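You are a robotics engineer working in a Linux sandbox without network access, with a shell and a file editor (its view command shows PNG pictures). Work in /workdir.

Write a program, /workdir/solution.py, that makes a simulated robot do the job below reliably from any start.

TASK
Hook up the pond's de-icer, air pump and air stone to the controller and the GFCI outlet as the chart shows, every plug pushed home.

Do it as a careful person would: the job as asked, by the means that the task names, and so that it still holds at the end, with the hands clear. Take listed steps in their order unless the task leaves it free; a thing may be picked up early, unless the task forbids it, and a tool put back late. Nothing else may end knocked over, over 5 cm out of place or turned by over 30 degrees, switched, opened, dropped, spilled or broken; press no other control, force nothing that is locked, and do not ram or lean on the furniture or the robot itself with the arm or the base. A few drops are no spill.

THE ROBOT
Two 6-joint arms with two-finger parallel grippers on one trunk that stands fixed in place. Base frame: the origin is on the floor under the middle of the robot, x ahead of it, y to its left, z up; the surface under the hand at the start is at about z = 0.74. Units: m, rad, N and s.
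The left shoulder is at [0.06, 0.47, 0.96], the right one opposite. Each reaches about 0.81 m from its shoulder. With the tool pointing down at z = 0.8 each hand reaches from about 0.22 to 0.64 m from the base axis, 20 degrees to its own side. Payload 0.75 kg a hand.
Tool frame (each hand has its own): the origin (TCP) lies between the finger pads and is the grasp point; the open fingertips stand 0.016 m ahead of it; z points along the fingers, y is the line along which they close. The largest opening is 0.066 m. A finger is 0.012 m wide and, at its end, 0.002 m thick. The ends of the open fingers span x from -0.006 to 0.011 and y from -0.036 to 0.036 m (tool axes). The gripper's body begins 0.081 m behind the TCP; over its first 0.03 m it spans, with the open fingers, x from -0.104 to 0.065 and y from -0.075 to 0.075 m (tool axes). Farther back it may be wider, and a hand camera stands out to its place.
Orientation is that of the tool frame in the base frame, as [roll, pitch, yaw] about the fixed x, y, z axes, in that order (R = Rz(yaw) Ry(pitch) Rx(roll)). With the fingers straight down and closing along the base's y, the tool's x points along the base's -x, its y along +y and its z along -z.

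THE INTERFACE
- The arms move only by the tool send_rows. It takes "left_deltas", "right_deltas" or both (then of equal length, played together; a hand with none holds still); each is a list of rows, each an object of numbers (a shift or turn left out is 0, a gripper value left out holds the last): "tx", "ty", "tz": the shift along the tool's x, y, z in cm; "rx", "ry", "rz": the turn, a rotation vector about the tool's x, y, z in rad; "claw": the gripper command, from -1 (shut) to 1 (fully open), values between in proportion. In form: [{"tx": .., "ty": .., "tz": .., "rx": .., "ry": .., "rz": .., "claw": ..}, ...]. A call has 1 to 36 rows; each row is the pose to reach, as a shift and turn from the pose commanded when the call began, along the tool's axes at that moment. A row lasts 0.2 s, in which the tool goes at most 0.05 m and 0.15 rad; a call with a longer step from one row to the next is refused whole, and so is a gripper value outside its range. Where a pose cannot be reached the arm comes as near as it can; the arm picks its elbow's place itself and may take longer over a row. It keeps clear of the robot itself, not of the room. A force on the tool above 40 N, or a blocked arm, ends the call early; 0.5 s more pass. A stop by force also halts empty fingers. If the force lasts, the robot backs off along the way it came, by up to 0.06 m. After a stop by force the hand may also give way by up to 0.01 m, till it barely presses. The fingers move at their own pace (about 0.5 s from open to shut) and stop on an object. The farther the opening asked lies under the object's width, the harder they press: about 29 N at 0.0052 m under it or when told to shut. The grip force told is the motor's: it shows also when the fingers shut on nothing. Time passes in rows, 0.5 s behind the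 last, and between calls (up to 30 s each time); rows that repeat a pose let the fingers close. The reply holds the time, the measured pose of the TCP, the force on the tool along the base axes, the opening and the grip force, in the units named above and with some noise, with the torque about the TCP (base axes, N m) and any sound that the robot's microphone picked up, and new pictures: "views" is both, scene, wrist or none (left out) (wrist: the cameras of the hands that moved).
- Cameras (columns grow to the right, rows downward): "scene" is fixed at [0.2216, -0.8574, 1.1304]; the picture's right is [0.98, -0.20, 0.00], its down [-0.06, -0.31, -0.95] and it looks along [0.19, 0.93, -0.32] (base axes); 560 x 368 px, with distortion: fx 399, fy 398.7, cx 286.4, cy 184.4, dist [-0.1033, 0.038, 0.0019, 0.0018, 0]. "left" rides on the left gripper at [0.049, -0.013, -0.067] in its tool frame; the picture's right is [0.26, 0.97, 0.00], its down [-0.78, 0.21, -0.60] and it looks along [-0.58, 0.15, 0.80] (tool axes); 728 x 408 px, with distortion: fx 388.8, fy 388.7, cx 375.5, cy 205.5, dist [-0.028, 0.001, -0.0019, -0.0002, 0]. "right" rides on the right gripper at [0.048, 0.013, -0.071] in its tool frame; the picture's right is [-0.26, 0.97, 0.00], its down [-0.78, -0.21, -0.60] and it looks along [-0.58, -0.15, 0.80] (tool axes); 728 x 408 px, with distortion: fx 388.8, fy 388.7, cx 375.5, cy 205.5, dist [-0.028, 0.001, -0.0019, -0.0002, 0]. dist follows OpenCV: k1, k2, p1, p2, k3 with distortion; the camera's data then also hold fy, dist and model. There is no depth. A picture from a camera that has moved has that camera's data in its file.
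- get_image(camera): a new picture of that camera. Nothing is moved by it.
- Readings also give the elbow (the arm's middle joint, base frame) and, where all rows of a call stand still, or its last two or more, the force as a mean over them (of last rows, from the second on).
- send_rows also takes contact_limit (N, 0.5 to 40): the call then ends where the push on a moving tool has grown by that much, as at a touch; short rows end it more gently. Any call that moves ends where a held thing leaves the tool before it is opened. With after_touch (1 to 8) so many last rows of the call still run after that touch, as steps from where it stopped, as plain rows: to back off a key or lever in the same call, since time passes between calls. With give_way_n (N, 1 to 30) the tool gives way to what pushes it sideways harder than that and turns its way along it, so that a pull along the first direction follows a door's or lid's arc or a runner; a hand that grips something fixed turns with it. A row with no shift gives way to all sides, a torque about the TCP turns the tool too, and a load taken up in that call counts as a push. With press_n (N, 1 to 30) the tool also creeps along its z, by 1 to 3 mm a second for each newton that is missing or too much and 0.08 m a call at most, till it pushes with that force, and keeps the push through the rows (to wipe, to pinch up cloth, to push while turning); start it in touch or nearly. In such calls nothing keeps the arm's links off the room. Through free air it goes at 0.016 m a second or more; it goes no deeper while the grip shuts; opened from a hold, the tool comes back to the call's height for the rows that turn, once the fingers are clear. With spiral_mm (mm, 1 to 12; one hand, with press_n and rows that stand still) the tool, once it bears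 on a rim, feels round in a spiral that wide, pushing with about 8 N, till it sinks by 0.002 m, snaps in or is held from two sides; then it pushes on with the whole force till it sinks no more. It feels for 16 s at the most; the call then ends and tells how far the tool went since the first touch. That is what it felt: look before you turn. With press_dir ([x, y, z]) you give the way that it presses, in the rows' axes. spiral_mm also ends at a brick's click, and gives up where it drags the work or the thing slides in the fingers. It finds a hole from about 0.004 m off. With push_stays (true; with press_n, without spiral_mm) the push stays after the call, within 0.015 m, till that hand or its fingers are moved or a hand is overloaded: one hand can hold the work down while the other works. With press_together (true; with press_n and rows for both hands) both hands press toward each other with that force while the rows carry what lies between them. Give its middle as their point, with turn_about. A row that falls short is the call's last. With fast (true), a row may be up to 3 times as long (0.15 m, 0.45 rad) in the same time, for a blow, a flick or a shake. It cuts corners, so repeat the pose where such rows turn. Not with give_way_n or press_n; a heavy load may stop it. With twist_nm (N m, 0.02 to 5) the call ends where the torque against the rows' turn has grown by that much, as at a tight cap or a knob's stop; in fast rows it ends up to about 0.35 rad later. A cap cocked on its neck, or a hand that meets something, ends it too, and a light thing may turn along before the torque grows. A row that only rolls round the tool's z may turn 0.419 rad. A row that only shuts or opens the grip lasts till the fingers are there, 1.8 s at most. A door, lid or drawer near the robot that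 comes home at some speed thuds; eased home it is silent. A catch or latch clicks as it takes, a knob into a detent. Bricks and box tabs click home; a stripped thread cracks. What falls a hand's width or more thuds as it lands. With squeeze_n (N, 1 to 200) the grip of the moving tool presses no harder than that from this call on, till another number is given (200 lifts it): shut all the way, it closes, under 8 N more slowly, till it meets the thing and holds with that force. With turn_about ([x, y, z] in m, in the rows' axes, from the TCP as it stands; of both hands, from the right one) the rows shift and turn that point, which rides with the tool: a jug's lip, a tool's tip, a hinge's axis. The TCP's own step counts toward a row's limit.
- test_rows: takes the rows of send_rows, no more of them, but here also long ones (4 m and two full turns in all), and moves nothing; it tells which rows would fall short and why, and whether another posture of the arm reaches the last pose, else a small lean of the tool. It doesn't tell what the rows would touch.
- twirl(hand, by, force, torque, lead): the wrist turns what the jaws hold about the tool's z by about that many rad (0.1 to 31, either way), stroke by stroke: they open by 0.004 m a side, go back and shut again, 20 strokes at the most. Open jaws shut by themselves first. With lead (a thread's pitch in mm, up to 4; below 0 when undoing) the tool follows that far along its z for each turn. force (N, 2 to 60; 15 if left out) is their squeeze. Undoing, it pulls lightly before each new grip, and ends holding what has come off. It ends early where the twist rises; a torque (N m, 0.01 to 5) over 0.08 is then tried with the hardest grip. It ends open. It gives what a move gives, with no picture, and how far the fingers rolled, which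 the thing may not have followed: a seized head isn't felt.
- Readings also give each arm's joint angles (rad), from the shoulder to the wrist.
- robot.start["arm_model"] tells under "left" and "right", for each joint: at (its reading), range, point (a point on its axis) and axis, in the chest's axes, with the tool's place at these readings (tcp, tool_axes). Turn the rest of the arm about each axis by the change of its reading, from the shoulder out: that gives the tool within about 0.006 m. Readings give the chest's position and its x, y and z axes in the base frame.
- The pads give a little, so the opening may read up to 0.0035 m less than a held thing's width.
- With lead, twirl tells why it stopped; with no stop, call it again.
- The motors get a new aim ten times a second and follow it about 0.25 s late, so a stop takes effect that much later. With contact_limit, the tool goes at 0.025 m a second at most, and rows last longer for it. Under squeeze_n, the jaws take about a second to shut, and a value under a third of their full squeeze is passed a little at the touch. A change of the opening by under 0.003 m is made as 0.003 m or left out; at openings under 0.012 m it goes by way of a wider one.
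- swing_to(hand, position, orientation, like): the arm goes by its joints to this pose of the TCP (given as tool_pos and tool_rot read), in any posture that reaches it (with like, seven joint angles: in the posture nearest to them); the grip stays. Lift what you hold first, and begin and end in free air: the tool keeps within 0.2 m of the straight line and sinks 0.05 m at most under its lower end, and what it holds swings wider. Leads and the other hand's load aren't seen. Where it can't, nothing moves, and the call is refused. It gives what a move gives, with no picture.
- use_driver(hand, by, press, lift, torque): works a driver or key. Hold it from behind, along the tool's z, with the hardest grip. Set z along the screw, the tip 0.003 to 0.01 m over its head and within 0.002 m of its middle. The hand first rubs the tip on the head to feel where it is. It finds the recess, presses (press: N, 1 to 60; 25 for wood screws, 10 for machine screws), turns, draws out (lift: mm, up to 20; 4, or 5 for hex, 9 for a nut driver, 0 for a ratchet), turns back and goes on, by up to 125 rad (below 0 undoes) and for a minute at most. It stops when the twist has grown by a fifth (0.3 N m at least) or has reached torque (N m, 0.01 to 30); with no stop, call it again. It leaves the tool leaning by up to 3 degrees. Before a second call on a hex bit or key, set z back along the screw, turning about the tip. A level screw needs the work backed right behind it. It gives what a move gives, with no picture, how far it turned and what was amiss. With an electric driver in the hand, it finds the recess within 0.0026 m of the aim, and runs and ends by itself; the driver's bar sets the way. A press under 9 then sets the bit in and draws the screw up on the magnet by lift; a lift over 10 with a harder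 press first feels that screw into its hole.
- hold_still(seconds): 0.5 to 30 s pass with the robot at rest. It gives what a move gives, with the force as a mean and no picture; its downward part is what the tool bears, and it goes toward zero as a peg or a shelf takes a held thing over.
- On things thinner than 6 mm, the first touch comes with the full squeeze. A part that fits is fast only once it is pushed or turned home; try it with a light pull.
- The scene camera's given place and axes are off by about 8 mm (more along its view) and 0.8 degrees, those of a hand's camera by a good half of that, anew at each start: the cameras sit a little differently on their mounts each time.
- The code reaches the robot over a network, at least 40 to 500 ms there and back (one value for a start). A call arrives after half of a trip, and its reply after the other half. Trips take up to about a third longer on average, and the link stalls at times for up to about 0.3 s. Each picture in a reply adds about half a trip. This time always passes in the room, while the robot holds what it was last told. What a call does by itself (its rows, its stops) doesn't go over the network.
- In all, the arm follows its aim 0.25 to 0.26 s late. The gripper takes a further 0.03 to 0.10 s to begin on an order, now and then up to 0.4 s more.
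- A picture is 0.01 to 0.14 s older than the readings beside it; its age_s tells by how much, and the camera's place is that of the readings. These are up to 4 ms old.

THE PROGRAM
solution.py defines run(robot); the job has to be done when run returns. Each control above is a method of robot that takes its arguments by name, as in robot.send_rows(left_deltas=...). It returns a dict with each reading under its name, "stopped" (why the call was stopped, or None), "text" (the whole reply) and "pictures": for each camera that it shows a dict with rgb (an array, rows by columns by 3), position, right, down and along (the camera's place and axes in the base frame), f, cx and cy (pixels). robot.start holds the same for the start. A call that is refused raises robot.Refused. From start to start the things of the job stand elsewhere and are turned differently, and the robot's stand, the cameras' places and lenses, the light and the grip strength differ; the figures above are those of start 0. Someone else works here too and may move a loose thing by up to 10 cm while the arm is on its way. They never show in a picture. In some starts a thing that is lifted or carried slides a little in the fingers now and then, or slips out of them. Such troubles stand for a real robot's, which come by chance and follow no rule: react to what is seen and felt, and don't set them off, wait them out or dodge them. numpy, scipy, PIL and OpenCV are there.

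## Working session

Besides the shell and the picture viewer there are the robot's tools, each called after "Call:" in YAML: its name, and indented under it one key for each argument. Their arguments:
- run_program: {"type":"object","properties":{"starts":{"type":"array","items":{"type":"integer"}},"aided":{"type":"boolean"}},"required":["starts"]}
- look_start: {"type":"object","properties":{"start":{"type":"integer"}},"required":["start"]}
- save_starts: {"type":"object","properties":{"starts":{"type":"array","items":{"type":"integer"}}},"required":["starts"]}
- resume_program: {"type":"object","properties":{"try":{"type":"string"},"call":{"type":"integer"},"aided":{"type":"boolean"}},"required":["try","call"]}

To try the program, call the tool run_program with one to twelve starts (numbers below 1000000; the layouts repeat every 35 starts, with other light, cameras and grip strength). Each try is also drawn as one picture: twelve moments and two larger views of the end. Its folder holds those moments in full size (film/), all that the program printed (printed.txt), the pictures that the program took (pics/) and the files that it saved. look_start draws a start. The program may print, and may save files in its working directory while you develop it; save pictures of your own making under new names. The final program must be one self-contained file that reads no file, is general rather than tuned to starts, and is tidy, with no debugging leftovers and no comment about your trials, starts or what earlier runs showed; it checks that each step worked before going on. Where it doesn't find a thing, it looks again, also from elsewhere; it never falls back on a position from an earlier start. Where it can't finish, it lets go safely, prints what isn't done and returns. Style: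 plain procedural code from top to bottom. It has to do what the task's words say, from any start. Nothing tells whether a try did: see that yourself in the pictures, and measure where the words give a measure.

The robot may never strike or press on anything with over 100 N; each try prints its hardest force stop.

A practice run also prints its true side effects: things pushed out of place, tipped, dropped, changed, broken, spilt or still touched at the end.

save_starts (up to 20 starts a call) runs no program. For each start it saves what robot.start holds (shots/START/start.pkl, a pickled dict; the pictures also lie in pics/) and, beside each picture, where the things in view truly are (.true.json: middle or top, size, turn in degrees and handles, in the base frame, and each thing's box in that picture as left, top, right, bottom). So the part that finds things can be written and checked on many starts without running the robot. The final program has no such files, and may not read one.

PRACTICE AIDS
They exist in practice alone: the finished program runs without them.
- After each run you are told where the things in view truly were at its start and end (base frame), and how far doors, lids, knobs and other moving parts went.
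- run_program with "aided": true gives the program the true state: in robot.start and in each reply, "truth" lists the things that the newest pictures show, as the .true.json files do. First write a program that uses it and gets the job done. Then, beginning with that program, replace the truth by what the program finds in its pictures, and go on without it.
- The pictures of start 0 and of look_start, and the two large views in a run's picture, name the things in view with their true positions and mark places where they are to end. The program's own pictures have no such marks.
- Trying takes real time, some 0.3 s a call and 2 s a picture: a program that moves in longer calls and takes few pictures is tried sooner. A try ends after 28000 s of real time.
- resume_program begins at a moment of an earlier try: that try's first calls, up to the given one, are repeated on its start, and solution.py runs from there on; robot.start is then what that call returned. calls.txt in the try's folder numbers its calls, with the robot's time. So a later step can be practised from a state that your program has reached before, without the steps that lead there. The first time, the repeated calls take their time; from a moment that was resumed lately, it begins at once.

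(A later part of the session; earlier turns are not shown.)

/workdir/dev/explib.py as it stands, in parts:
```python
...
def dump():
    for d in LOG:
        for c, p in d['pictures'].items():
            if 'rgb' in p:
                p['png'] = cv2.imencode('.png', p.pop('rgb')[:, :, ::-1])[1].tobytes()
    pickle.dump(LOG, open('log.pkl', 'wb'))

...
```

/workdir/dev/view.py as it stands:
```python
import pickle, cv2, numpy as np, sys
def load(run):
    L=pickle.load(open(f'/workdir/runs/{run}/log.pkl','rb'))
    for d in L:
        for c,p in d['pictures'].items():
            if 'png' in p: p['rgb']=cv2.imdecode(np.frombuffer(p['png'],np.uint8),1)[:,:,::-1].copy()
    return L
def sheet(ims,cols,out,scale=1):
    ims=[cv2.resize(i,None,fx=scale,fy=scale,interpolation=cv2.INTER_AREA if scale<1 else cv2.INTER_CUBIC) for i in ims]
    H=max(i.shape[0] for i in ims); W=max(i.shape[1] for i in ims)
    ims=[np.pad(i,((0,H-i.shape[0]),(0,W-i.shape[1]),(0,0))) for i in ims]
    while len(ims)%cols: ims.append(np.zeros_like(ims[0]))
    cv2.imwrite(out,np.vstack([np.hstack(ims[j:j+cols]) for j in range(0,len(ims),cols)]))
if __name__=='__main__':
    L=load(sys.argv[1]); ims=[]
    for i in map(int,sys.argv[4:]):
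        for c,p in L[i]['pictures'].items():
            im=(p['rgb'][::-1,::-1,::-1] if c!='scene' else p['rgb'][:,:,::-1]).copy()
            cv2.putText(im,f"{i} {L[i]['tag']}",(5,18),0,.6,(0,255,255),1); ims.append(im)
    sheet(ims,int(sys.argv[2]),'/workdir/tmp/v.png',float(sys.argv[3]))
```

```bash
cd /workdir/dev; cat > p1_geom.py <<'E'
import cv2
import numpy as np
from scipy.ndimage import map_coordinates
from scipy.optimize import least_squares
from scipy.spatial.transform import Rotation

# ------------------------------------------------------------------ the robot

SIDE = {"left": 1.0, "right": -1.0}
UPPER_ARM = np.array([0.0596, 0.0, 0.3])
FOREARM, HAND = 0.3, 0.1997
LOWEST = np.array([-3.054, -1.815, 0.035, -3.054, -1.832, -3.054])
HIGHEST = np.array([3.054, 1.221, 3.106, 3.054, 2.199, 3.054])
WIDEST = 0.066
UP = np.array([0.0, 0.0, 1.0])

# ----------------------------------------------------------------- the things

# Each socket's mark on the common front of the devices: colour, distance to the
# left of POWER, height over the bench and radius.
MARKS = {
    "de-icer": ("red", 0.305, 0.046, 0.013),
    "GFCI": ("black", 0.155, 0.0265, 0.0032),
    "HEATER": ("red", 0.055, 0.034, 0.017),
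    "POWER": ("black", 0.0, 0.034, 0.017),
    "PUMP": ("yellow", -0.055, 0.034, 0.017),
    "12 V": ("yellow", -0.150, 0.030, 0.012),
    "AIR": ("blue", -0.200, 0.030, 0.012),
    "stone": ("blue", -0.315, 0.022, 0.012),
}


# ------------------------------------------------------------------- geometry

def turn(vector):
    return cv2.Rodrigues(np.asarray(vector, float))[0]


def turn_vector(matrix):
    return Rotation.from_matrix(matrix).as_rotvec()


def frame(position=(0, 0, 0), axes=np.eye(3)):
    pose = np.eye(4)
    pose[:3, :3], pose[:3, 3] = axes, position
    return pose


def inverse(pose):
    return frame(-pose[:3, :3].T @ pose[:3, 3], pose[:3, :3].T)


def apply(pose, points):
    return np.asarray(points, float) @ pose[:3, :3].T + pose[:3, 3]


def level(position, heading):
    """A level frame whose x points along the heading."""
    return frame(position, turn(UP * heading))


def wrap(angle):
    return (angle + np.pi) % (2 * np.pi) - np.pi


def tool_at(arm, q):
    """The tool's pose for six joint angles."""
    s = -arm["side"]
    axes = turn([0, 0, s * q[0]]) @ turn([0, q[1], 0])
    position = arm["shoulder"] + axes @ UPPER_ARM
    axes = axes @ turn([0, q[2], 0])
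    position = position + FOREARM * axes[:, 2]
    axes = axes @ turn([0, 0, s * q[3]]) @ turn([0, q[4], 0]) @ turn([0, 0, s * q[5]])
    return frame(position + HAND * axes[:, 2], axes)


def joints_for(arm, pose):
    """The joint angles (elbow up, wrist bent down) for a pose, or None out of reach."""
    s = -arm["side"]
    wrist = pose[:3, 3] - HAND * pose[:3, 2] - arm["shoulder"]
    d, a, b = np.linalg.norm(wrist), np.linalg.norm(UPPER_ARM), FOREARM
    if not 0.05 < d < a + b:
        return None
    bearing = np.arctan2(wrist[1], wrist[0])
    slope = np.arccos(wrist[2] / d)
    upper = slope - np.arccos((a * a + d * d - b * b) / (2 * a * d)) - np.arctan2(UPPER_ARM[0], UPPER_ARM[2])
    fore = slope + np.arccos((b * b + d * d - a * a) / (2 * b * d))
    m = (turn([0, 0, bearing]) @ turn([0, fore, 0])).T @ pose[:3, :3]
    return np.array([s * bearing, upper, fore - upper, s * np.arctan2(m[1, 2], m[0, 2]),
                     np.arccos(np.clip(m[2, 2], -1, 1)), s * np.arctan2(m[2, 1], -m[2, 0])])


def readings(reply, name):
    """One arm's readings from a reply."""
    axes = Rotation.from_euler("xyz", reply[name + "_tool_rot"]).as_matrix()
    return {"read": frame(reply[name + "_tool_pos"], axes),
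            "q": np.delete(np.array(reply[name + "_joint angles"], float), 2),
            "width": reply[name + "_grip_width"],
            "force": np.array(reply[name + "_force"], float)}


def true_tool(arm, state, offsets=None):
    """Where the tool really is: its reading, put right by the joints' offsets."""
    offsets = arm["offsets"] if offsets is None else offsets
    return tool_at(arm, state["q"] + offsets) @ inverse(tool_at(arm, state["q"])) @ state["read"]


def new_arm(start, name):
    state = readings(start, name)
    picture = start["pictures"][name]
    axes = np.column_stack([picture["right"], picture["down"], picture["along"]])
    mount = inverse(state["read"]) @ frame(picture["position"], Rotation.from_matrix(axes).as_matrix())
    shoulder = np.add(start["chest position"], start["arm_model"][name]["point"][1])
    return {"name": name, "side": SIDE[name], "shoulder": shoulder, "offsets": np.zeros(6), "mount": mount,
            "now": state, "aim": state["read"], "shade": None, "wood": None}


# ------------------------------------------------------------------- pictures

def new_view(arm, picture):
    lens = (picture["f"], picture.get("fy", picture["f"]), picture["cx"], picture["cy"],
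            *picture.get("dist", np.zeros(5))[:4])
    return dict(arm["now"], arm=arm, rgb=np.asarray(picture["rgb"]), lens=lens)


def camera_of(view):
    return true_tool(view["arm"], view) @ view["arm"]["mount"]


def pixels(view, camera, points):
    """Columns and rows of points; those behind the camera fall far outside."""
    fx, fy, cx, cy, k1, k2, p1, p2 = view["lens"]
    local = apply(inverse(camera), points)
    depth = np.maximum(local[..., 2], 1e-3)
    x, y = local[..., 0] / depth, local[..., 1] / depth
    r = np.minimum(x * x + y * y, 2.0)
    bend = 1 + k1 * r + k2 * r * r
    x1, y1 = np.clip(x, -2, 2), np.clip(y, -2, 2)
    return np.stack([fx * (x * bend + 2 * p1 * x1 * y1 + p2 * (r + 2 * x1 * x1)) + cx,
                     fy * (y * bend + 2 * p2 * x1 * y1 + p1 * (r + 2 * y1 * y1)) + cy], -1)


def sample(image, at, outside=0.0):
    return map_coordinates(image, [at[..., 1], at[..., 0]], order=1, cval=outside, output=np.float32)


def in_picture(view, at):
    rows, columns = view["rgb"].shape[:2]
    return (at[..., 0] > 1) & (at[..., 0] < columns - 2) & (at[..., 1] > 1) & (at[..., 1] < rows - 2)


def balanced(view):
    """The picture's colours relative to the bench's wood."""
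    image = cv2.GaussianBlur(view["rgb"].astype(np.float32), (0, 0), 0.7) + 4
    return image / view["arm"]["wood"].astype(np.float32)


def likeness(image, colour):
    """How much each pixel has of a colour: about 0 on wood and 1 on the colour itself."""
    r, g, b = image[..., 0], image[..., 1], image[..., 2]
    if colour == "red":
        return (r - np.maximum(g, b)) / r / 0.44
    if colour == "yellow":
        return (np.minimum(r, g) - b) / np.maximum(g, 0.35) / 0.48
    if colour == "blue":
        return (b - np.maximum(r, 0.62 * g)) / np.maximum(b, 0.35) / 0.62
    return (1 - np.maximum(r, g)) / 0.62


def steps_along(image, at, normals, reach):
    """Where an image falls most steeply along each normal: the offset and the fall."""
    offsets = np.arange(-reach - 1.5, reach + 1.51, 0.25)
    profile = sample(image, at[:, None] + offsets[:, None] * normals[:, None])
    fall = profile[:, :-12] - profile[:, 12:]
    offsets = offsets[6:-6]
    best = (fall * (1 - 0.3 * (offsets / reach) ** 2)).argmax(1)
    top = fall[np.arange(len(at)), best]
    weight = np.maximum(fall - 0.6 * top[:, None], 0) * (abs(offsets - offsets[best, None]) < 2.6)
    return (weight * offsets).sum(1) / (weight.sum(1) + 1e-9), top


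# ---------------------------------------------------------------- the fingers

def finger(width, side, height):
    """A finger's corners in the tool frame, at its tip and so far up:
    front inner, rear inner, rear outer and front outer."""
    y = width / 2 - 0.00015
    tip = np.array([[-0.0013, y, 0.016], [0.0085, y, 0.016], [0.0085, y + 0.002, 0.016], [-0.0013, y + 0.002, 0.016]])
    flare = np.array([[-0.362, 0.1, -1], [0.2, 0.1, -1], [0.2, 0.432, -1], [-0.362, 0.432, -1]])
    return tip * [1, side, 1], (tip + height * flare) * [1, side, 1]


def finger_outline(view, mount):
    """Points on the open fingers' outlines, with outward normals in the picture."""
    points, normals = [], []
    for side in (-1, 1):
        tip, top = finger(view["width"], side, 0.03)
        for a, b, count in ((top[0], tip[0], 14), (tip[0], tip[1], 8), (tip[2], (tip[2] + 2 * top[2]) / 3, 12)):
            line = a + np.linspace(0.15, 0.85, count)[:, None] * (b - a)
            run = np.gradient(pixels(view, mount, line), axis=0)
            points.append(line)
            normals.append(side * run[:, ::-1] * [1, -1] / np.linalg.norm(run, axis=1, keepdims=True))
    return np.vstack(points), np.vstack(normals)


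def nudged(mount, change):
    return frame(mount[:3, 3] + change[:3], turn(change[3:]) @ mount[:3, :3])


def find_fingers(arm, views):
    """Fits the camera's seat on the hand to the fingers, which stay dark in all the views."""
    view = views[-1]
    light = np.percentile([v["rgb"].max(axis=2) for v in views], 75, axis=0).astype(np.float32)
    dark = -np.log(cv2.GaussianBlur(light, (0, 0), 0.7) + 10)
    shifts = np.stack(np.meshgrid(*[np.arange(-80.0, 81, 2)] * 2), -1).reshape(-1, 1, 2)
    best, change = -np.inf, None
    for ahead in np.arange(-0.024, 0.025, 0.003):
        guess = np.r_[arm["mount"][:3, 2] * ahead, 0, 0, 0]
        points, normals = finger_outline(view, nudged(arm["mount"], guess))
        at = pixels(view, nudged(arm["mount"], guess), points) + shifts
        score = np.clip(sample(dark, at - 3 * normals, -4) - sample(dark, at + 3 * normals, -4), -0.5, 0.5).mean(1)
        if score.max() > best:
            best, change = score.max(), guess
            change[:3] -= arm["mount"][:3, :2] @ shifts[score.argmax(), 0] * (0.097 - ahead) / view["lens"][0]
    for reach in (10, 6, 3):
        points, normals = finger_outline(view, nudged(arm["mount"], change))
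        at = pixels(view, nudged(arm["mount"], change), points)
        seen = at + steps_along(-light, at, normals, reach)[0][:, None] * normals

        def misfit(x):
            across = ((pixels(view, nudged(arm["mount"], x), points) - seen) * normals).sum(1)
            return np.r_[across, x[:3] * 30, x[3:] * 100]

        change = least_squares(misfit, change, loss="soft_l1", f_scale=0.5, x_scale=1e-3).x
    arm["mount"] = nudged(arm["mount"], change)
    arm["edges"] = (view, points, seen, normals)
    inside, outside = (np.median(sample(light, seen + side * 4 * normals)) for side in (-1, 1))
    shade = cv2.morphologyEx(np.uint8(light < 0.4 * inside + 0.6 * outside), cv2.MORPH_OPEN, np.ones((5, 5)))
    arm["shade"] = cv2.dilate(shade, np.ones((5, 5))) > 0
    return np.median(abs(misfit(change)[:-6])) < 0.5


def clear_of_fingers(view):
    """The pixels that the fingers leave free."""
    arm = view["arm"]
    if view["width"] > WIDEST - 0.002:
        return np.float32(~arm["shade"])
    free = np.ones(arm["shade"].shape, np.float32)
    for side in (-1, 1):
        corners = pixels(view, arm["mount"], np.vstack(finger(view["width"] - 0.0008, side, 0.06)))
        cv2.fillConvexPoly(free, cv2.convexHull(np.int32(corners * 8)), 0, shift=3)
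    return free


def find_wood(arm, views):
    """The bench's colour in this arm's camera."""
    spots = np.stack(np.meshgrid(np.arange(0.26, 0.44, 0.01), np.arange(-0.45, 0.45, 0.01), [0.74]), -1).reshape(-1, 3)
    colours = []
    for view in views:
        at = pixels(view, camera_of(view), spots)
        column, row = np.int32(at[sample(clear_of_fingers(view), at) > 0.99]).T
        colours.append(view["rgb"][row, column])
    arm["wood"] = np.median(np.vstack(colours), axis=0) + 4


# ---------------------------------------------- the row of devices, and the arms

def row_frame(x):
    """The row's frame: on the bench under POWER, with x pointing into the sockets."""
    return level(x[:3], x[3])


def mark_at(row, name):
    return apply(row, [0, MARKS[name][1], MARKS[name][2]])


def rings_in(view):
    """Coloured rings with a hole in the middle, as (colour, pixel)."""
    image, found = balanced(view), []
    for colour in ("red", "yellow", "blue"):
        mask = np.uint8(likeness(image, colour) > 0.55)
        outlines, family = cv2.findContours(mask, cv2.RETR_CCOMP, cv2.CHAIN_APPROX_NONE)
        for hole, links in zip(outlines, family[0] if outlines else []):
            if links[3] < 0 or len(hole) < 8 or cv2.contourArea(outlines[links[3]]) < 120:
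                continue
            rim = outlines[links[3]]
            middle, sizes, _ = cv2.fitEllipse(rim)
            area = cv2.contourArea(rim)
            if (abs(area / (np.pi / 4 * sizes[0] * sizes[1]) - 1) < 0.06
                    and 0.025 < cv2.contourArea(hole) / area < 0.4
                    and np.linalg.norm(hole[:, 0].mean(0) - middle) < 0.12 * max(sizes)):
                found.append((colour, hole[:, 0].mean(0)))
    return found


def rough_row(views):
    """The row's place from the rings in the views, with the marks that these are."""
    rings = [(view, colour, at) for view in views for colour, at in rings_in(view)]
    if len(rings) < 4:
        return None, []
    grid = np.stack(np.meshgrid(np.arange(0.40, 0.68, 0.01), np.arange(-0.3, 0.35, 0.01), [0.74],
                                np.arange(-0.3, 0.31, 0.05)), -1).reshape(-1, 4)
    leftward = np.stack([-np.sin(grid[:, 3]), np.cos(grid[:, 3]), 0 * grid[:, 3]], -1)
    misses = []
    for view, colour, at in rings:
        camera = camera_of(view)
        misses.append({name: np.linalg.norm(pixels(view, camera, grid[:, :3] + leftward * left + UP * high) - at, axis=1)
                       for name, (kind, left, high, _) in MARKS.items() if kind == colour})
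    best = sum(np.minimum(np.min(list(miss.values()), axis=0), 90) ** 2 for miss in misses).argmin()
    named = [min(miss, key=lambda name: miss[name][best]) for miss in misses]
    return grid[best], [(view, name, at) for (view, _, at), name, miss in zip(rings, named, misses) if miss[name][best] < 90]


def measure_mark(view, row, name, least=0.6):
    """The pixel of a mark's middle, from its rim near where the row puts it, or None."""
    colour, left, high, radius = MARKS[name]
    camera, free = camera_of(view), clear_of_fingers(view)
    middle = mark_at(row, name)
    sight = middle - camera[:3, 3]
    if not in_picture(view, pixels(view, camera, middle)) or sight @ row[:3, 0] < 0.4 * np.linalg.norm(sight):
        return None
    size = view["lens"][0] * radius / np.linalg.norm(sight)
    if size < 4:
        return None
    image = likeness(balanced(view), colour)
    angles = np.linspace(0, 2 * np.pi, 48, endpoint=False)
    spokes = np.outer(np.cos(angles), row[:3, 1]) + np.outer(np.sin(angles), UP)
    for reach in (np.clip(0.3 * size, 4, 10), 3):
        at = pixels(view, camera, middle + radius * spokes)
        run = np.roll(at, -1, 0) - np.roll(at, 1, 0)
        normals = run[:, ::-1] * [1, -1] / np.linalg.norm(run, axis=1, keepdims=True)
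        normals *= np.sign(((at - at.mean(0)) * normals).sum())
        offset, fall = steps_along(image, at, normals, reach)
        seen = at + offset[:, None] * normals
        good = (fall > 0.2) & (sample(free, seen + 3 * normals) > 0.99) & (sample(free, seen - 3 * normals) > 0.99)
        if good.mean() < least:
            return None

        def misfit(x):
            rim = middle + x[0] * row[:3, 1] + x[1] * UP + (radius + x[2]) * spokes[good]
            return np.r_[((pixels(view, camera, rim) - seen[good]) * normals[good]).sum(1), x[2] * 1000]

        fit = least_squares(misfit, np.zeros(3), loss="cauchy", f_scale=0.1 * reach, x_scale=1e-3)
        middle = middle + fit.x[0] * row[:3, 1] + fit.x[1] * UP
    if (abs(fit.fun[:-1]) < 0.6).sum() < least * len(angles) or abs(fit.x[2]) > 0.0005 + 0.04 * radius:
        return None
    return pixels(view, camera, middle)


def adjust(arms, place, sightings, scale):
    """Fits the row's place, the joints' offsets and the cameras' seats to sightings of marks."""
    def misfit(x):
        row, parts, cameras = row_frame(x), [[(x[2] - 0.74) * 200]], {}
        own = {arm["name"]: x[4 + 12 * i:16 + 12 * i] for i, arm in enumerate(arms)}
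        for view, name, at in sightings:
            arm, y = view["arm"], own[view["arm"]["name"]]
            if id(view) not in cameras:
                cameras[id(view)] = true_tool(arm, view, y[:6]) @ nudged(arm["mount"], y[6:])
            parts.append(pixels(view, cameras[id(view)], mark_at(row, name)) - at)
        for arm in arms:
            y, (view, points, seen, normals) = own[arm["name"]], arm["edges"]
            parts.append(((pixels(view, nudged(arm["mount"], y[6:]), points) - seen) * normals).sum(1))
            parts.append(np.r_[y[:6] * [25, 40, 40, 12, 12, 12], y[9:] * 80])
        return np.concatenate(parts)

    start = np.concatenate([place] + [np.r_[arm["offsets"], np.zeros(6)] for arm in arms])
    fit = least_squares(misfit, start, loss="cauchy", f_scale=scale, x_scale=1e-3, max_nfev=25)
    for i, arm in enumerate(arms):
        y = fit.x[4 + 12 * i:16 + 12 * i]
        arm["offsets"], arm["mount"] = y[:6], nudged(arm["mount"], y[6:])
    return fit.x[:4], np.linalg.norm(fit.fun[1:1 + 2 * len(sightings)].reshape(-1, 2), axis=1)


def calibrate(arms, views):
    """The row's frame, with the arms calibrated on it; None if the views don't tell it."""
    place, sightings = rough_row(views)
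    if place is None:
        return None, []
    for scale in (20, 3):
        place, misses = adjust(arms, place, sightings, scale)
    sightings = [(view, name, measure_mark(view, row_frame(place), name)) for view in views for name in MARKS]
    sightings = [s for s in sightings if s[2] is not None]
    if len(sightings) < 6:
        return None, []
    place, misses = adjust(arms, place, sightings, 1.0)
    return row_frame(place), [s for s, miss in zip(sightings, misses) if miss < 2]
E
cat > t_cal.py <<'E'
import sys,time; sys.path.insert(0,'/workdir/dev')
from view import load, pickle, sheet
from p1_geom import *
np.set_printoptions(precision=2,suppress=True,linewidth=170)
def getviews(run,sel):
    L=load(run); st=pickle.load(open(f"/workdir/shots/{run.split('start')[1]}/start.pkl",'rb'))
    arms=[new_arm(st,n) for n in SIDE]; views=[]
    for i,d in enumerate(L):
        for a in arms:
            if a['name'] in d['pictures'] and sel(i,d):
                a['now']=readings(d,a['name']); v=new_view(a,d['pictures'][a['name']]); v['i']=i; views.append(v)
    return arms,views
if __name__=='__main__':
  for run in ('004_start0','004_start12'):
    arms,views=getviews(run,lambda i,d:d['tag'][0]=='r')
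    t=time.time()
    for a in arms:
        own=[v for v in views if v['arm'] is a]; m0=a['mount'].copy(); print(find_fingers(a,own),(a['mount'][:3,3]-m0[:3,3])*1e3,np.degrees(turn_vector(a['mount'][:3,:3]@m0[:3,:3].T))); find_wood(a,own); print(a['wood'])
    row,S=calibrate(arms,views); print(time.time()-t,row[:3,3]*1e3,np.degrees(turn_vector(row[:3,:3])),len(S))
    for a in arms: print(np.degrees(a['offsets']),a['mount'][:3,3]*1e3)
    for name in MARKS:
        ob=[(v,measure_mark(v,row,name)) for v in views]; ob=[(v,at) for v,at in ob if at is not None]
        if len(ob)<2: print(name,'none'); continue
        r=least_squares(lambda x:np.concatenate([pixels(v,camera_of(v),apply(row,x))-at for v,at in ob]),[0,*MARKS[name][1:3]],loss='soft_l1')
        print(name,len(ob),r.x*1e3,np.sqrt(np.mean(r.fun**2)))
    pickle.dump((row,[(a['offsets'],a['mount'],a['wood'],a['shade']) for a in arms]),open(f'/workdir/tmp/cal_{run}.pkl','wb'))
E
cd ..; OMP_NUM_THREADS=1 python3 dev/t_cal.py
```

```text
False [  1.44  -1.2  -15.84] [-0.41  0.01 -0.11]
[148. 130. 104.]
False [-3.36  1.46  6.73] [-0.31  0.29  0.16]
[138. 125. 102.]
14.370666980743408 [511.92  50.73 740.74] [0.   0.   0.08] 144
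[-0.87  0.19 -0.11  1.97 -1.3   0.92] [ 49.89 -13.4  -83.06]
[ 0.22  0.54 -0.16 -0.47 -2.39  0.1 ] [ 45.37  13.05 -63.97]
de-icer 5 [ -1.4  304.97  47.6 ] 0.31163133854618963
GFCI 14 [ -0.68 155.04  26.74] 0.6560316485888742
HEATER 24 [ 0.01 54.78 34.28] 0.5581161070320284
POWER 28 [ 0.08 -0.09 34.08] 0.5751066716025304
PUMP 29 [  0.28 -55.05  33.84] 0.6228482569794294
12 V 28 [   0.21 -149.99   29.71] 0.7874561946605674
AIR 23 [  -0.06 -199.94   29.76] 0.806282204176563
stone none
False [-1.39 -4.15  4.31] [-0.2  -0.15  0.15]
[150. 134. 110.]
False [-0.29 -2.33 -4.38] [ 0.82 -0.11  0.1 ]
[147. 142. 124.]
17.760300636291504 [512.06 -56.46 743.43] [ 0.    0.   -0.61] 121
[-0.37  0.19 -0.41  2.79 -2.76  3.51] [ 47.24 -16.88 -66.65]
[-1.92  0.05 -0.38  2.73  0.7  -0.38] [ 47.02  10.47 -74.92]
de-icer 10 [  0.24 305.25  45.78] 1.0693161359435726
GFCI 16 [  0.06 154.93  26.14] 0.7372692522067302
HEATER 22 [ 0.74 54.96 33.48] 1.50347196088423
POWER 20 [ 0.64  0.17 33.56] 0.6130500667121406
PUMP 20 [  0.   -54.79  34.1 ] 0.6655338193965675
12 V 22 [   0.01 -150.02   30.1 ] 0.632625147801022
AIR 19 [  -0.87 -199.99   30.64] 0.47737013041687276
stone none
```

```bash
cd /workdir
cat > tmp/t2.py <<'E'
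import sys; sys.path.insert(0,'dev')
from t_cal import *
ims=[]
for run in ('004_start0','004_start12'):
    arms,views=getviews(run,lambda i,d:d['tag'][0]=='r')
    row,cal=pickle.load(open(f'tmp/cal_{run}.pkl','rb'))
    for a in arms:
        own=[v for v in views if v['arm'] is a]; find_fingers(a,own); v,P,seen,n=a['edges']; print(((pixels(v,a['mount'],P)-seen)*n).sum(1)[::2])
    for a,c in zip(arms,cal): a['offsets'],a['mount'],a['wood'],a['shade']=c
    for name in MARKS:
        P=mark_at(row,name); best=None
        for v in views:
            c=camera_of(v); s=P-c[:3,3]; rim=P+np.array([[0,a,b] for a in(-.02,0,.02) for b in (-.02,0,.02)])
            if (sample(clear_of_fingers(v),pixels(v,c,rim))>.99).all():
                q=s@row[:3,0]/(s@s)
                if best is None or q>best[0]: best=(q,v)
        v=best[1]; s,t=np.meshgrid(np.arange(.02,-.02,-.0001),np.arange(.02,-.02,-.0001))
        at=pixels(v,camera_of(v),P+s[...,None]*row[:3,1]+t[...,None]*UP).astype(np.float32)
        im=cv2.remap(v['rgb'][:,:,::-1],at[...,0],at[...,1],cv2.INTER_CUBIC); cv2.circle(im,(200,200),int(MARKS[name][3]*1e4),(0,255,0)); ims.append(im)
sheet(ims,4,'tmp/v.png')
E
OMP_NUM_THREADS=1 python3 tmp/t2.py
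```

```text
[-0.23 -0.13 -0.03 -0.1  -0.14 -0.06  0.03 -0.06  0.09  0.1   0.21 -0.08 -0.05 -0.14  0.06 -0.03 -0.06  0.07  0.09  0.04 -0.14  0.05 -0.05 -0.09  0.05 -0.02  0.09 -0.02
  0.11 -0.03  0.04  0.06 -0.09  0.01]
[ 0.01 -0.05 -0.03 -0.05 -0.03 -0.09 -0.02  0.11 -0.05  0.01 -0.08  0.02 -0.01 -0.02  0.01  0.01 -0.08  0.09  0.14 -0.07  0.01 -0.12 -0.18 -0.08 -0.17 -0.16  0.09  0.24
  0.1   0.15  0.07  0.01 -0.08 -0.05]
[-0.1  -0.12 -0.11 -0.08 -0.12 -0.11 -0.09 -0.05  0.02  0.32  0.34 -0.09  0.1  -0.09 -0.01 -0.19 -0.08 -0.08 -0.11 -0.2  -0.05 -0.17 -0.02 -0.09  0.19  0.14  0.19  0.18
 -0.05 -0.08 -0.14 -0.23 -0.14 -0.11]
[-0.1  -0.01  0.01 -0.19  0.02 -0.06 -0.12  0.15  0.08  0.15  0.02  0.    0.15 -0.12 -0.05 -0.    0.1  -0.31 -0.17 -0.06 -0.19 -0.16 -0.19 -0.04  0.02  0.2   0.29  0.34
  0.01 -0.21  0.04 -0.16 -0.06  0.02]
```

View /workdir/tmp/v.png

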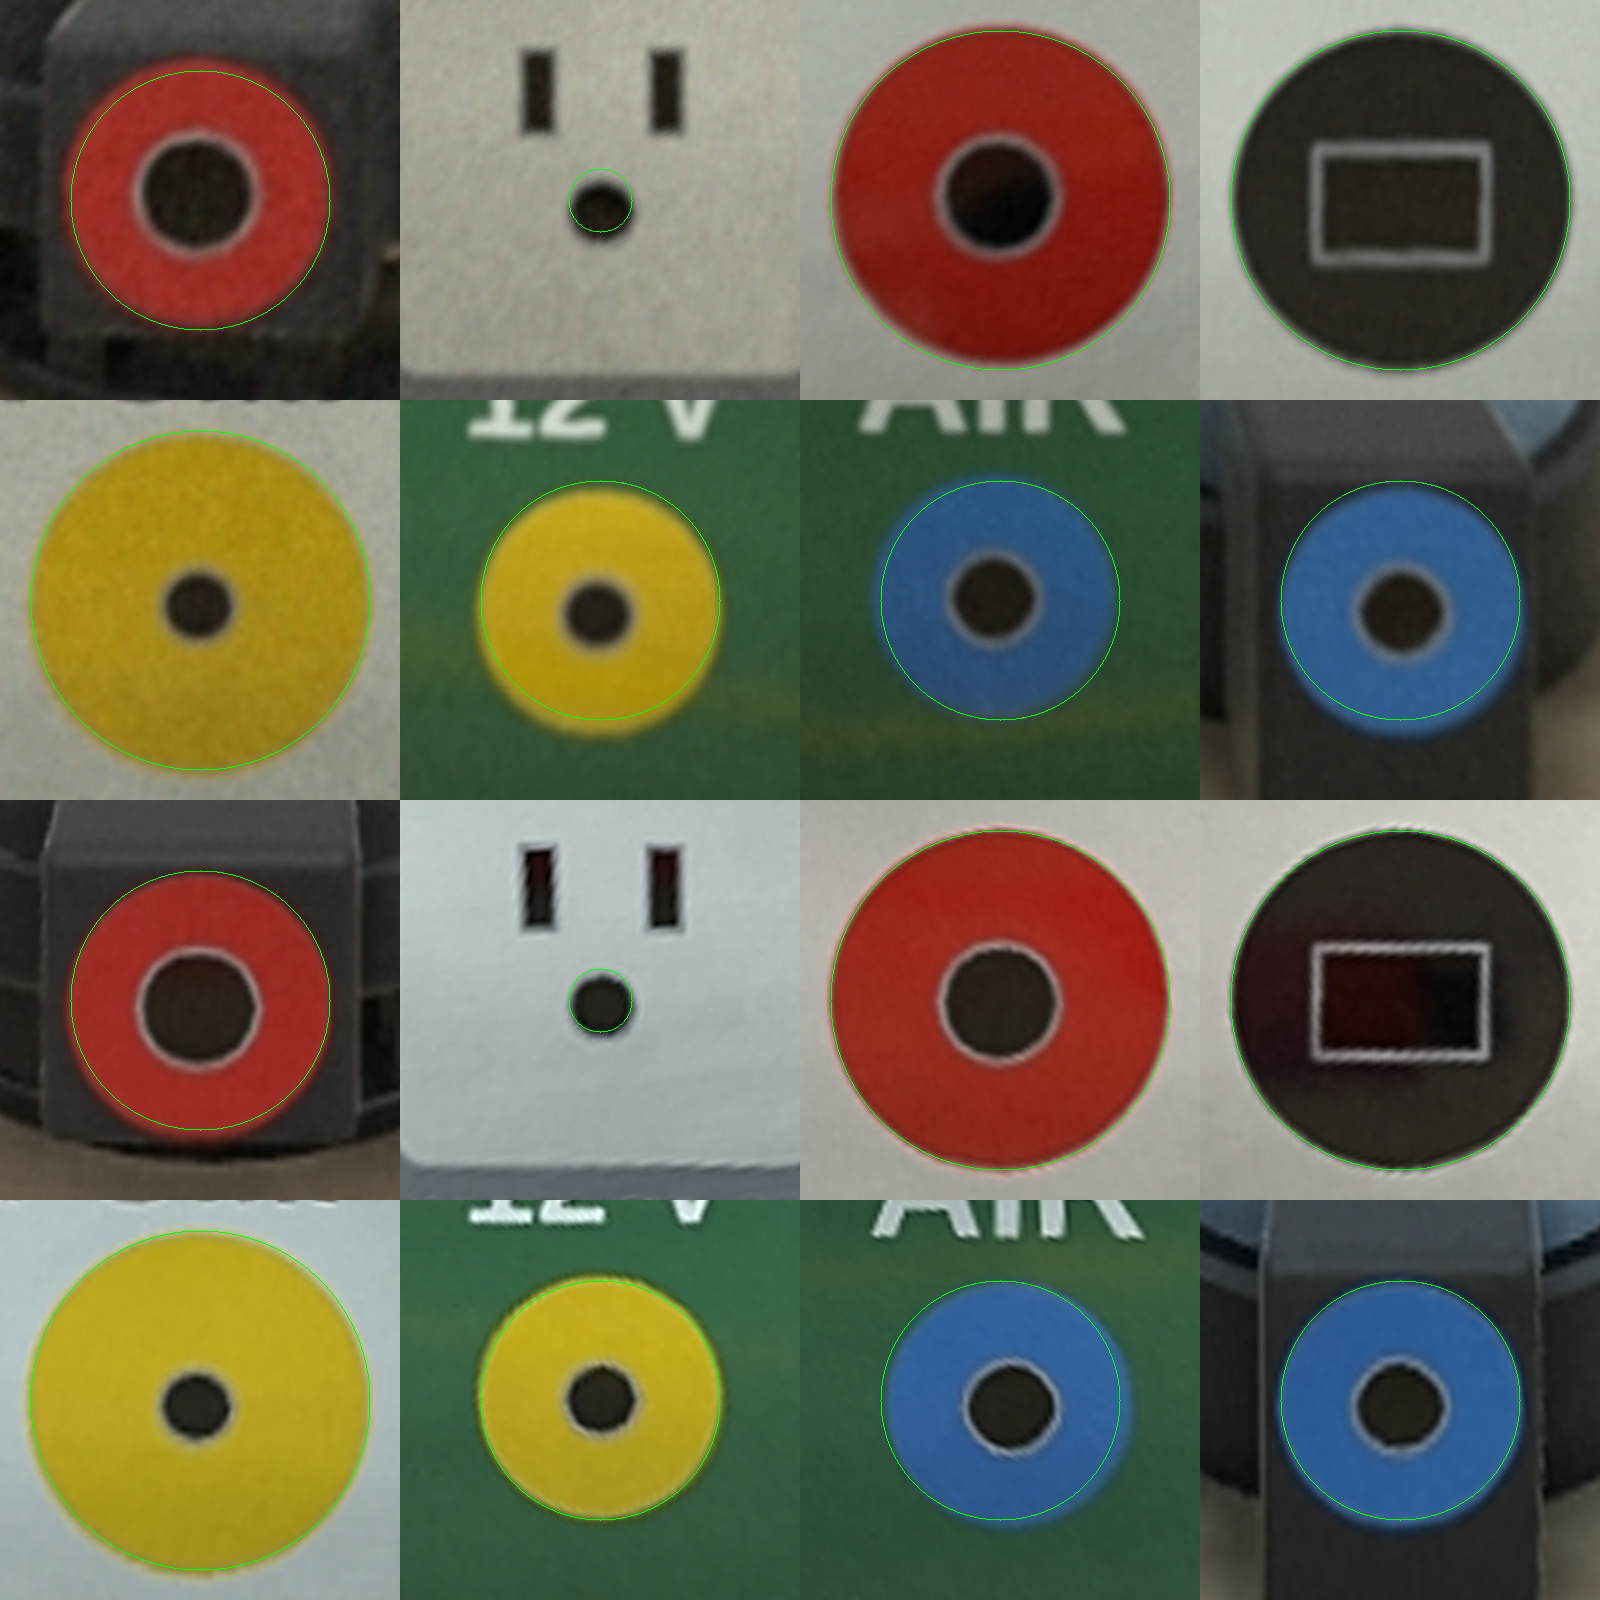

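```bash
cd /workdir/dev; python3 - <<'E'
s=open('p1_geom.py').read()
s=s.replace('''    arm["mount"] = nudged(arm["mount"], change)
    arm["edges"]''','''    fits = np.median(abs(misfit(change)[:-6])) < 0.5
    arm["mount"] = nudged(arm["mount"], change)
    arm["edges"]''').replace("    return np.median(abs(misfit(change)[:-6])) < 0.5\n","    return fits\n")
s=s.replace('0.046, 0.013)','0.046, 0.0133)').replace('0.030, 0.012)','0.030, 0.0123)').replace('0.022, 0.012)','0.0215, 0.0123)').replace('0.0265, 0.0032','0.0263, 0.0032')
s=s.replace('''def steps_along(''','''def strength(image, colour):
    """Like likeness, but linear in the picture's values, so that blur shifts no edge."""
    weights = {"red": (1.0, -0.7, -0.3), "yellow": (0.5, 0.5, -1.0), "blue": (-0.9, 0.0, 0.9), "black": (-0.7, -0.6, 0.0)}
    return image @ np.float32(weights[colour]) / 0.6


def steps_along(''')
s=s.replace('image = likeness(balanced(view), colour)\n    angles','image = strength(balanced(view), colour)\n    angles')
open('p1_geom.py','w').write(s)
E
cat > p2_move.py <<'E'


# --------------------------------------------------------------------- moving

def hand_axes(heading, tilt, lean=0.0):
    """The tool pointing down, its camera at the back: tilted towards the heading, leaning about it."""
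    return turn(UP * heading) @ turn([lean, 0, 0]) @ turn([0, -tilt, 0]) @ np.diag([-1.0, 1.0, -1.0])


def comfort(q):
    """How far (rad) a posture stays from the joints' ends and from a straight wrist."""
    if q is None:
        return -1.0
    return min((q - LOWEST).min(), (HIGHEST - q).min(), q[4] - 0.12)


def posture(arm, pose):
    """The joint readings at which the tool truly has this pose, or None."""
    q = joints_for(arm, pose)
    return None if q is None else q - arm["offsets"]


def tool_now(arm):
    return true_tool(arm, arm["now"])


def between(a, b, t):
    return frame(a[:3, 3] + t * (b[:3, 3] - a[:3, 3]), a[:3, :3] @ turn(t * turn_vector(a[:3, :3].T @ b[:3, :3])))


def apart(a, b):
    return np.linalg.norm(a[:3, 3] - b[:3, 3]), np.linalg.norm(turn_vector(a[:3, :3].T @ b[:3, :3]))


def route(arm, goal, pace):
    """Commanded poses from the present one to a goal: the TCP goes straight, and the
    hand turns as the joints would, so that the wrist passes no singular posture."""
    start = arm["aim"]
    q0, q1 = joints_for(arm, start), joints_for(arm, goal)
    q0 = arm["now"]["q"] if q0 is None else q0
    length, angle = apart(start, goal)
    if q1 is None or (length < 0.03 and angle < 0.1):
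        count = int(max(length / pace, angle / 0.1)) + 1
        return [between(start, goal, (i + 1) / count) for i in range(count)]
    shares = np.linspace(0, 1, 41)
    swung = [tool_at(arm, q0 + t * (q1 - q0)) for t in shares]
    poses = [frame(start[:3, 3] + t * (goal[:3, 3] - start[:3, 3]), pose[:3, :3]) for t, pose in zip(shares, swung)]
    if min(comfort(joints_for(arm, pose)) for pose in poses) < min(comfort(q0), comfort(q1), 0.1) - 0.05:
        poses = swung
    poses[0], poses[-1] = start, goal
    gone = np.cumsum([0] + [max(np.divide(apart(a, b), (pace, 0.12))) + 1e-9 for a, b in zip(poses, poses[1:])])
    places = np.interp(np.linspace(0, gone[-1], int(gone[-1]) + 2)[1:], gone, np.arange(41))
    return [between(poses[min(int(p), 39)], poses[min(int(p), 39) + 1], p - min(int(p), 39)) for p in places]


def command(robot, arm, poses, opening=None, look=False, **options):
    """Sends poses as rows. Returns the reply, with the hand's view under "view" if asked for."""
    name = arm["name"]
    for first in range(0, len(poses), 20):
        part, rows = poses[first:first + 20], []
        for pose in part:
            step = inverse(arm["aim"]) @ pose
            numbers = np.r_[100 * step[:3, 3], turn_vector(step[:3, :3])]
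            rows.append(dict(zip(("tx", "ty", "tz", "rx", "ry", "rz"), map(float, numbers))))
            if opening is not None:
                rows[-1]["claw"] = float(np.clip(2 * opening / WIDEST - 1, -1, 1))
        views = "wrist" if look and first + 20 >= len(poses) else "none"
        reply = dict(robot.send_rows(**{name + "_deltas": rows}, views=views, **options))
        arm["now"] = readings(reply, name)
        reply["short"] = bool(reply["stopped"]) or any("out of reach" in key for key in reply)
        arm["aim"] = arm["now"]["read"] if reply["short"] else part[-1]
        if reply["short"]:
            break
    if look:
        pictures = reply.get("pictures") or {}
        picture = pictures[name] if name in pictures else robot.get_image(camera=name)["pictures"][name]
        reply["view"] = new_view(arm, picture)
    return reply


def move(robot, arm, pose, opening=None, look=False, pace=0.04, **options):
    """Takes the tool to a true pose, as near as the joints' friction lets it come."""
    q = posture(arm, pose)
    poses = route(arm, pose if q is None else tool_at(arm, q), pace)
    return command(robot, arm, poses + poses[-1:] * (2 if look else 0), opening, look, **options)


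def park(robot, arm):
    """Takes the open hand up and out of the other one's way."""
    move(robot, arm, frame((0.30, arm["side"] * 0.50, 1.05), hand_axes(0, -0.1)), opening=WIDEST)


# ------------------------------------------------------------------ the survey

# Poses of the left hand (x, y, z, and heading, tilt and lean in degrees) that show the
# bench and the sockets; the right hand takes their mirror images.
BENCH_LOOKS = [(0.26, 0.46, 1.02, 0, -15, 0), (0.26, 0.27, 1.02, 0, -15, 0), (0.26, 0.08, 1.02, 0, -15, 0)]
ROW_LOOKS = [(0.36, 0.03, 0.88, -10, 30, -10), (0.36, 0.04, 0.86, 35, 18, 0), (0.39, 0.16, 0.84, 0, 20, -12),
             (0.36, 0.30, 0.87, -50, 10, 0), (0.39, 0.30, 0.84, 5, 10, 10), (0.37, 0.20, 0.88, 45, 25, -10)]


def look_from(robot, arm, x, y, z, heading, tilt, lean):
    side = arm["side"]
    axes = hand_axes(*np.radians([side * heading, tilt, side * lean]))
    return move(robot, arm, frame((x, side * y, z), axes), opening=WIDEST, look=True)["view"]


def survey(robot, arms):
    """Looks round with both hands and calibrates them. Returns the row's frame and the views."""
    views = []
    for arm in arms:
        park(robot, arm)
    for arm in arms:
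        own = [look_from(robot, arm, *pose) for pose in BENCH_LOOKS + ROW_LOOKS]
        park(robot, arm)
        find_fingers(arm, own)
        find_wood(arm, own)
        views += own
    row, sightings = calibrate(arms, views)
    return row, views, sightings
E
cat > logger.py <<'E'


# ---- development only
import pickle
LOG = []
TAG = ['']


class Spy:
    def __init__(self, robot):
        self.robot, self.Refused, self.start = robot, robot.Refused, robot.start
        self.keep('start', {}, robot.start)

    def keep(self, name, args, r):
        d = {k: v for k, v in r.items() if k != 'pictures'}
        d['pictures'] = {}
        for c, p in (r.get('pictures') or {}).items():
            p = dict(p)
            p['png'] = cv2.imencode('.png', np.asarray(p.pop('rgb'))[:, :, ::-1])[1].tobytes()
            d['pictures'][c] = p
        d.update(call=name, args=args, tag=TAG[0])
        LOG.append(d)
        return r

    def __getattr__(self, name):
        return lambda **k: self.keep(name, k, getattr(self.robot, name)(**k))


_run = run


def run(robot):
    try:
        _run(Spy(robot))
    finally:
        pickle.dump(LOG, open('log.pkl', 'wb'))
E
cat > e3.py <<'E'


def extra(r):
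    return {k: v for k, v in r.items() if not k.startswith(('left_', 'right_', 'chest', 'left joints', 'right joints')) and k not in ('text', 'pictures', 'truth', 'view', 'short', 'time_s') and v is not None}

def crude(robot, arm, pose, n=4):
    move(robot, arm, pose)
    for i in range(n):
        e = pose @ inverse(tool_now(arm)); now = tool_now(arm)
        a = frame(arm['aim'][:3, 3] + pose[:3, 3] - now[:3, 3], e[:3, :3] @ arm['aim'][:3, :3])
        command(robot, arm, [a])
    print('   left', np.round((tool_now(arm)[:3, 3] - pose[:3, 3]) * 1e3, 1))

def run(robot):
    np.set_printoptions(precision=2, suppress=True, linewidth=170)
    D = np.radians
    arms = [new_arm(robot.start, n) for n in SIDE]; left, right = arms
    things = robot.start['truth']
    things = things['things'] if isinstance(things, dict) else things
    TAG[0] = 'survey'
    row, views, S = survey(robot, arms)
    print(row[:3, 3] * 1e3, np.degrees(turn_vector(row[:3, :3])), len(S), [(np.degrees(a['offsets']), a['mount'][:3, 3] * 1e3) for a in arms])
    pickle.dump((row, [(a['offsets'], a['mount'], a['wood'], a['shade']) for a in arms]), open('cal.pkl', 'wb'))
    # close-ups of the plugs
    for arm, name, c, yaw in ((left, 'mains', (0.478, 0.487), 87), (left, 'red', (0.418, 0.525), 90), (left, 'iec', (0.461, 0.117), -93), (right, 'yellow', (0.491, -0.383), -87), (right, 'blue', (0.314, -0.299), -77)):
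        TAG[0] = name
        for heading, tilt, dist in ((0, -30, 0.04), (0, 20, 0.045), (yaw, 15, 0.04), (-yaw, 10, 0.04)):
            if name == 'iec' and tilt < 0: tilt = 0
            A = hand_axes(D(heading), D(tilt)); sight = A @ np.array([-0.5, 0, 0.86])
            pose = frame(np.r_[c, 0.75] - sight * dist / -sight[2], A)
            if comfort(posture(arm, pose)) < 0.02: print('skip', name, heading); continue
            up = frame(pose[:3, 3] + [0, 0, 0.10], A)
            move(robot, arm, up); r = move(robot, arm, pose, look=True); move(robot, arm, up)
            if extra(r): print(extra(r))
        if name in ('iec', 'blue'): park(robot, arm)
    # small steps
    TAG[0] = 'steps'
    arm = left
    pose = frame((0.44, 0.15, 0.85), hand_axes(0, D(20))); move(robot, arm, pose)
    r = robot.swing_to(hand='left', position=[0.44, 0.15, 0.85], orientation=list(map(float, Rotation.from_matrix(pose[:3, :3]).as_euler('xyz'))))
    arm['now'] = readings(r, 'left'); arm['aim'] = pose; q0 = joints_for(arm, pose)
    for k in list(range(1, 11)) + list(range(9, -11, -1)) + list(range(-9, 1)) + [0, 0, 0]:
        q = q0 + 0.003 * k * np.array([1, 1, -1, 1, 1, 1])
        command(robot, arm, [tool_at(arm, q)]); LOG[-1]['qc'] = q
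    # grasp
    TAG[0] = 'grasp'
    tilt = D(20); plug = level((0.416, 0.093, 0.749), D(-90))
    grasp = plug @ frame((-0.0035, 0, 0.0179 + 0.001 - 0.009), hand_axes(0, tilt))
    move(robot, arm, frame(grasp[:3, 3] + [0, 0, 0.12], grasp[:3, :3]), opening=0.034)
    move(robot, arm, frame(grasp[:3, 3] + [0, 0, 0.035], grasp[:3, :3]), look=True)
    crude(robot, arm, frame(grasp[:3, 3] + [0, 0, 0.012], grasp[:3, :3]), 3)
    crude(robot, arm, grasp, 3)
    r = command(robot, arm, [arm['aim']] * 4, opening=0, look=True); print(r['text']); print(r.get('truth'))
    hold = inverse(tool_now(arm)) @ plug
    up = frame(grasp[:3, 3] + [0, 0, 0.05], grasp[:3, :3])
    r = move(robot, arm, up, look=True, pace=0.015); print(extra(r), r['left_grip_width'], r['left_grasp_force'])
    TAG[0] = 'insert'
    sock = frame(mark_at(row, 'HEATER'), row[:3, :3])
    at = lambda d, h=0: sock @ frame((-d, 0, h)) @ inverse(hold)
    move(robot, arm, at(0.075, 0.02), look=True, pace=0.02)
    crude(robot, arm, at(0.05)); command(robot, arm, [arm['aim']], look=True)
    crude(robot, arm, at(0.036)); command(robot, arm, [arm['aim']], look=True)
    for i in range(24):
        a = arm['aim'].copy(); a[:3, 3] += row[:3, 0] * 0.002
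        r = command(robot, arm, [a], look=i % 6 == 5)
        print(i, apply(inverse(sock), (tool_now(arm) @ hold)[:3, 3]) * 1e3, arm['now']['force'], arm['now']['width'], extra(r))
        if r['short'] or abs(arm['now']['force'][0]) > 33: break
    print(r['text'])
    TAG[0] = 'release'
    r = command(robot, arm, [arm['now']['read']] * 3); r = command(robot, arm, [arm['aim']] * 3, opening=0.03, look=True); print(extra(r))
    a = tool_now(arm); move(robot, arm, frame(a[:3, 3] + [-0.01, 0, 0.04], a[:3, :3]), pace=0.015)
    r = move(robot, arm, frame(a[:3, 3] + [-0.05, 0.03, 0.05], hand_axes(D(-30), D(20))), opening=WIDEST, look=True); print(r.get('truth'))
E
cat p1_geom.py p2_move.py e3.py logger.py > ../solution.py; cd ..; OMP_NUM_THREADS=1 python3 dev/t_cal.py; python3 - <<'E'
import pickle,sys
sys.path.insert(0,'.')
from solution import *
st=pickle.load(open('shots/0/start.pkl','rb'))
for n in SIDE:
    a=new_arm(st,n); s=a['side']
    for x,y,z,h,t,l in BENCH_LOOKS+ROW_LOOKS+[(0.30,0.5,1.05,0,-6,0)]:
        P=frame((x,s*y,z),hand_axes(*np.radians([s*h,t,s*l]))); q=joints_for(a,P); R=route(a,P,.04)
        print(n,np.round(q,2),round(comfort(q),2),len(R),np.round(np.max([apart(u,v) for u,v in zip([a['aim']]+R,R)],0),3),round(min(r[2,3] for r in R),3)); a['aim']=P
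    break
E
```

```text
True [  1.44  -1.2  -15.84] [-0.41  0.01 -0.11]
[148. 130. 104.]
True [-3.36  1.46  6.73] [-0.31  0.29  0.16]
[138. 125. 102.]
13.489315748214722 [511.81  50.68 741.28] [0.  0.  0.1] 170
[-0.87  0.17 -0.13  1.97 -1.28  0.94] [ 49.88 -13.3  -83.11]
[ 0.21  0.49 -0.14 -0.46 -2.38  0.08] [ 45.38  13.04 -64.  ]
de-icer 15 [ -1.2  305.02  47.2 ] 0.5961578649700353
GFCI 14 [ -0.46 154.98  26.51] 0.6280496988925702
HEATER 24 [ 0.12 54.76 34.17] 0.5783933655662641
POWER 28 [ 0.17 -0.09 33.98] 0.6207480833543653
PUMP 29 [  0.35 -55.03  33.77] 0.6552699920860174
12 V 30 [   0.3  -149.99   29.64] 0.7607530895311634
AIR 25 [   0.09 -199.94   29.63] 0.7265093327373907
stone 18 [  -0.43 -314.84   21.79] 0.8160873196003458
True [-1.39 -4.15  4.31] [-0.2  -0.15  0.15]
[150. 134. 110.]
True [-0.29 -2.33 -4.38] [ 0.82 -0.11  0.1 ]
[147. 142. 124.]
17.60572600364685 [511.86 -56.44 743.87] [ 0.    0.   -0.62] 131
[-0.37  0.16 -0.4   2.77 -2.75  3.51] [ 47.26 -16.84 -66.68]
[-1.92  0.01 -0.36  2.74  0.7  -0.36] [ 47.03  10.4  -74.92]
de-icer 17 [ -0.29 305.16  46.01] 1.0481927096209498
GFCI 16 [  0.17 154.92  26.02] 0.7474436082021821
HEATER 22 [ 0.87 54.96 33.39] 1.4896144181936926
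POWER 20 [ 0.83  0.22 33.42] 0.6568961869624486
PUMP 20 [  0.2  -54.76  33.94] 0.6896941778958499
12 V 22 [   0.32 -149.98   29.86] 0.6434558038790077
AIR 19 [  -0.55 -199.96   30.36] 0.4980654191261075
stone 15 [  -1.68 -315.03   22.91] 0.44932040355680153
left [ 0.04 -0.34  2.08  0.01  1.67  0.04] 0.53 8 [0.038 0.038] 0.993
left [ 0.67 -0.11  1.86  0.16  1.6   0.66] 0.59 5 [0.038 0.008] 1.02
left [1.   0.37 1.22 0.22 1.7  1.01] 0.5 5 [0.038 0.003] 1.02
left [ 1.09  0.46  1.65 -0.53  0.64  1.32] 0.52 8 [0.024 0.111] 0.88
left [ 1.08  0.72  1.17 -0.32  1.3   1.78] 0.5 7 [0.003 0.116] 0.86
left [ 0.8   0.33  1.97 -0.25  0.46  1.04] 0.34 6 [0.022 0.109] 0.84
left [ 0.48  0.07  2.18  0.1   0.73 -0.47] 0.61 8 [0.018 0.118] 0.844
left [ 0.61  0.27  2.02 -0.33  0.85  0.9 ] 0.73 9 [0.005 0.109] 0.84
left [ 0.93  0.27  1.92 -0.58  0.93  2.1 ] 0.81 7 [0.016 0.118] 0.846
left [-0.11 -0.32  1.94 -0.01  1.63 -0.11] 0.57 10 [0.039 0.116] 0.899
```

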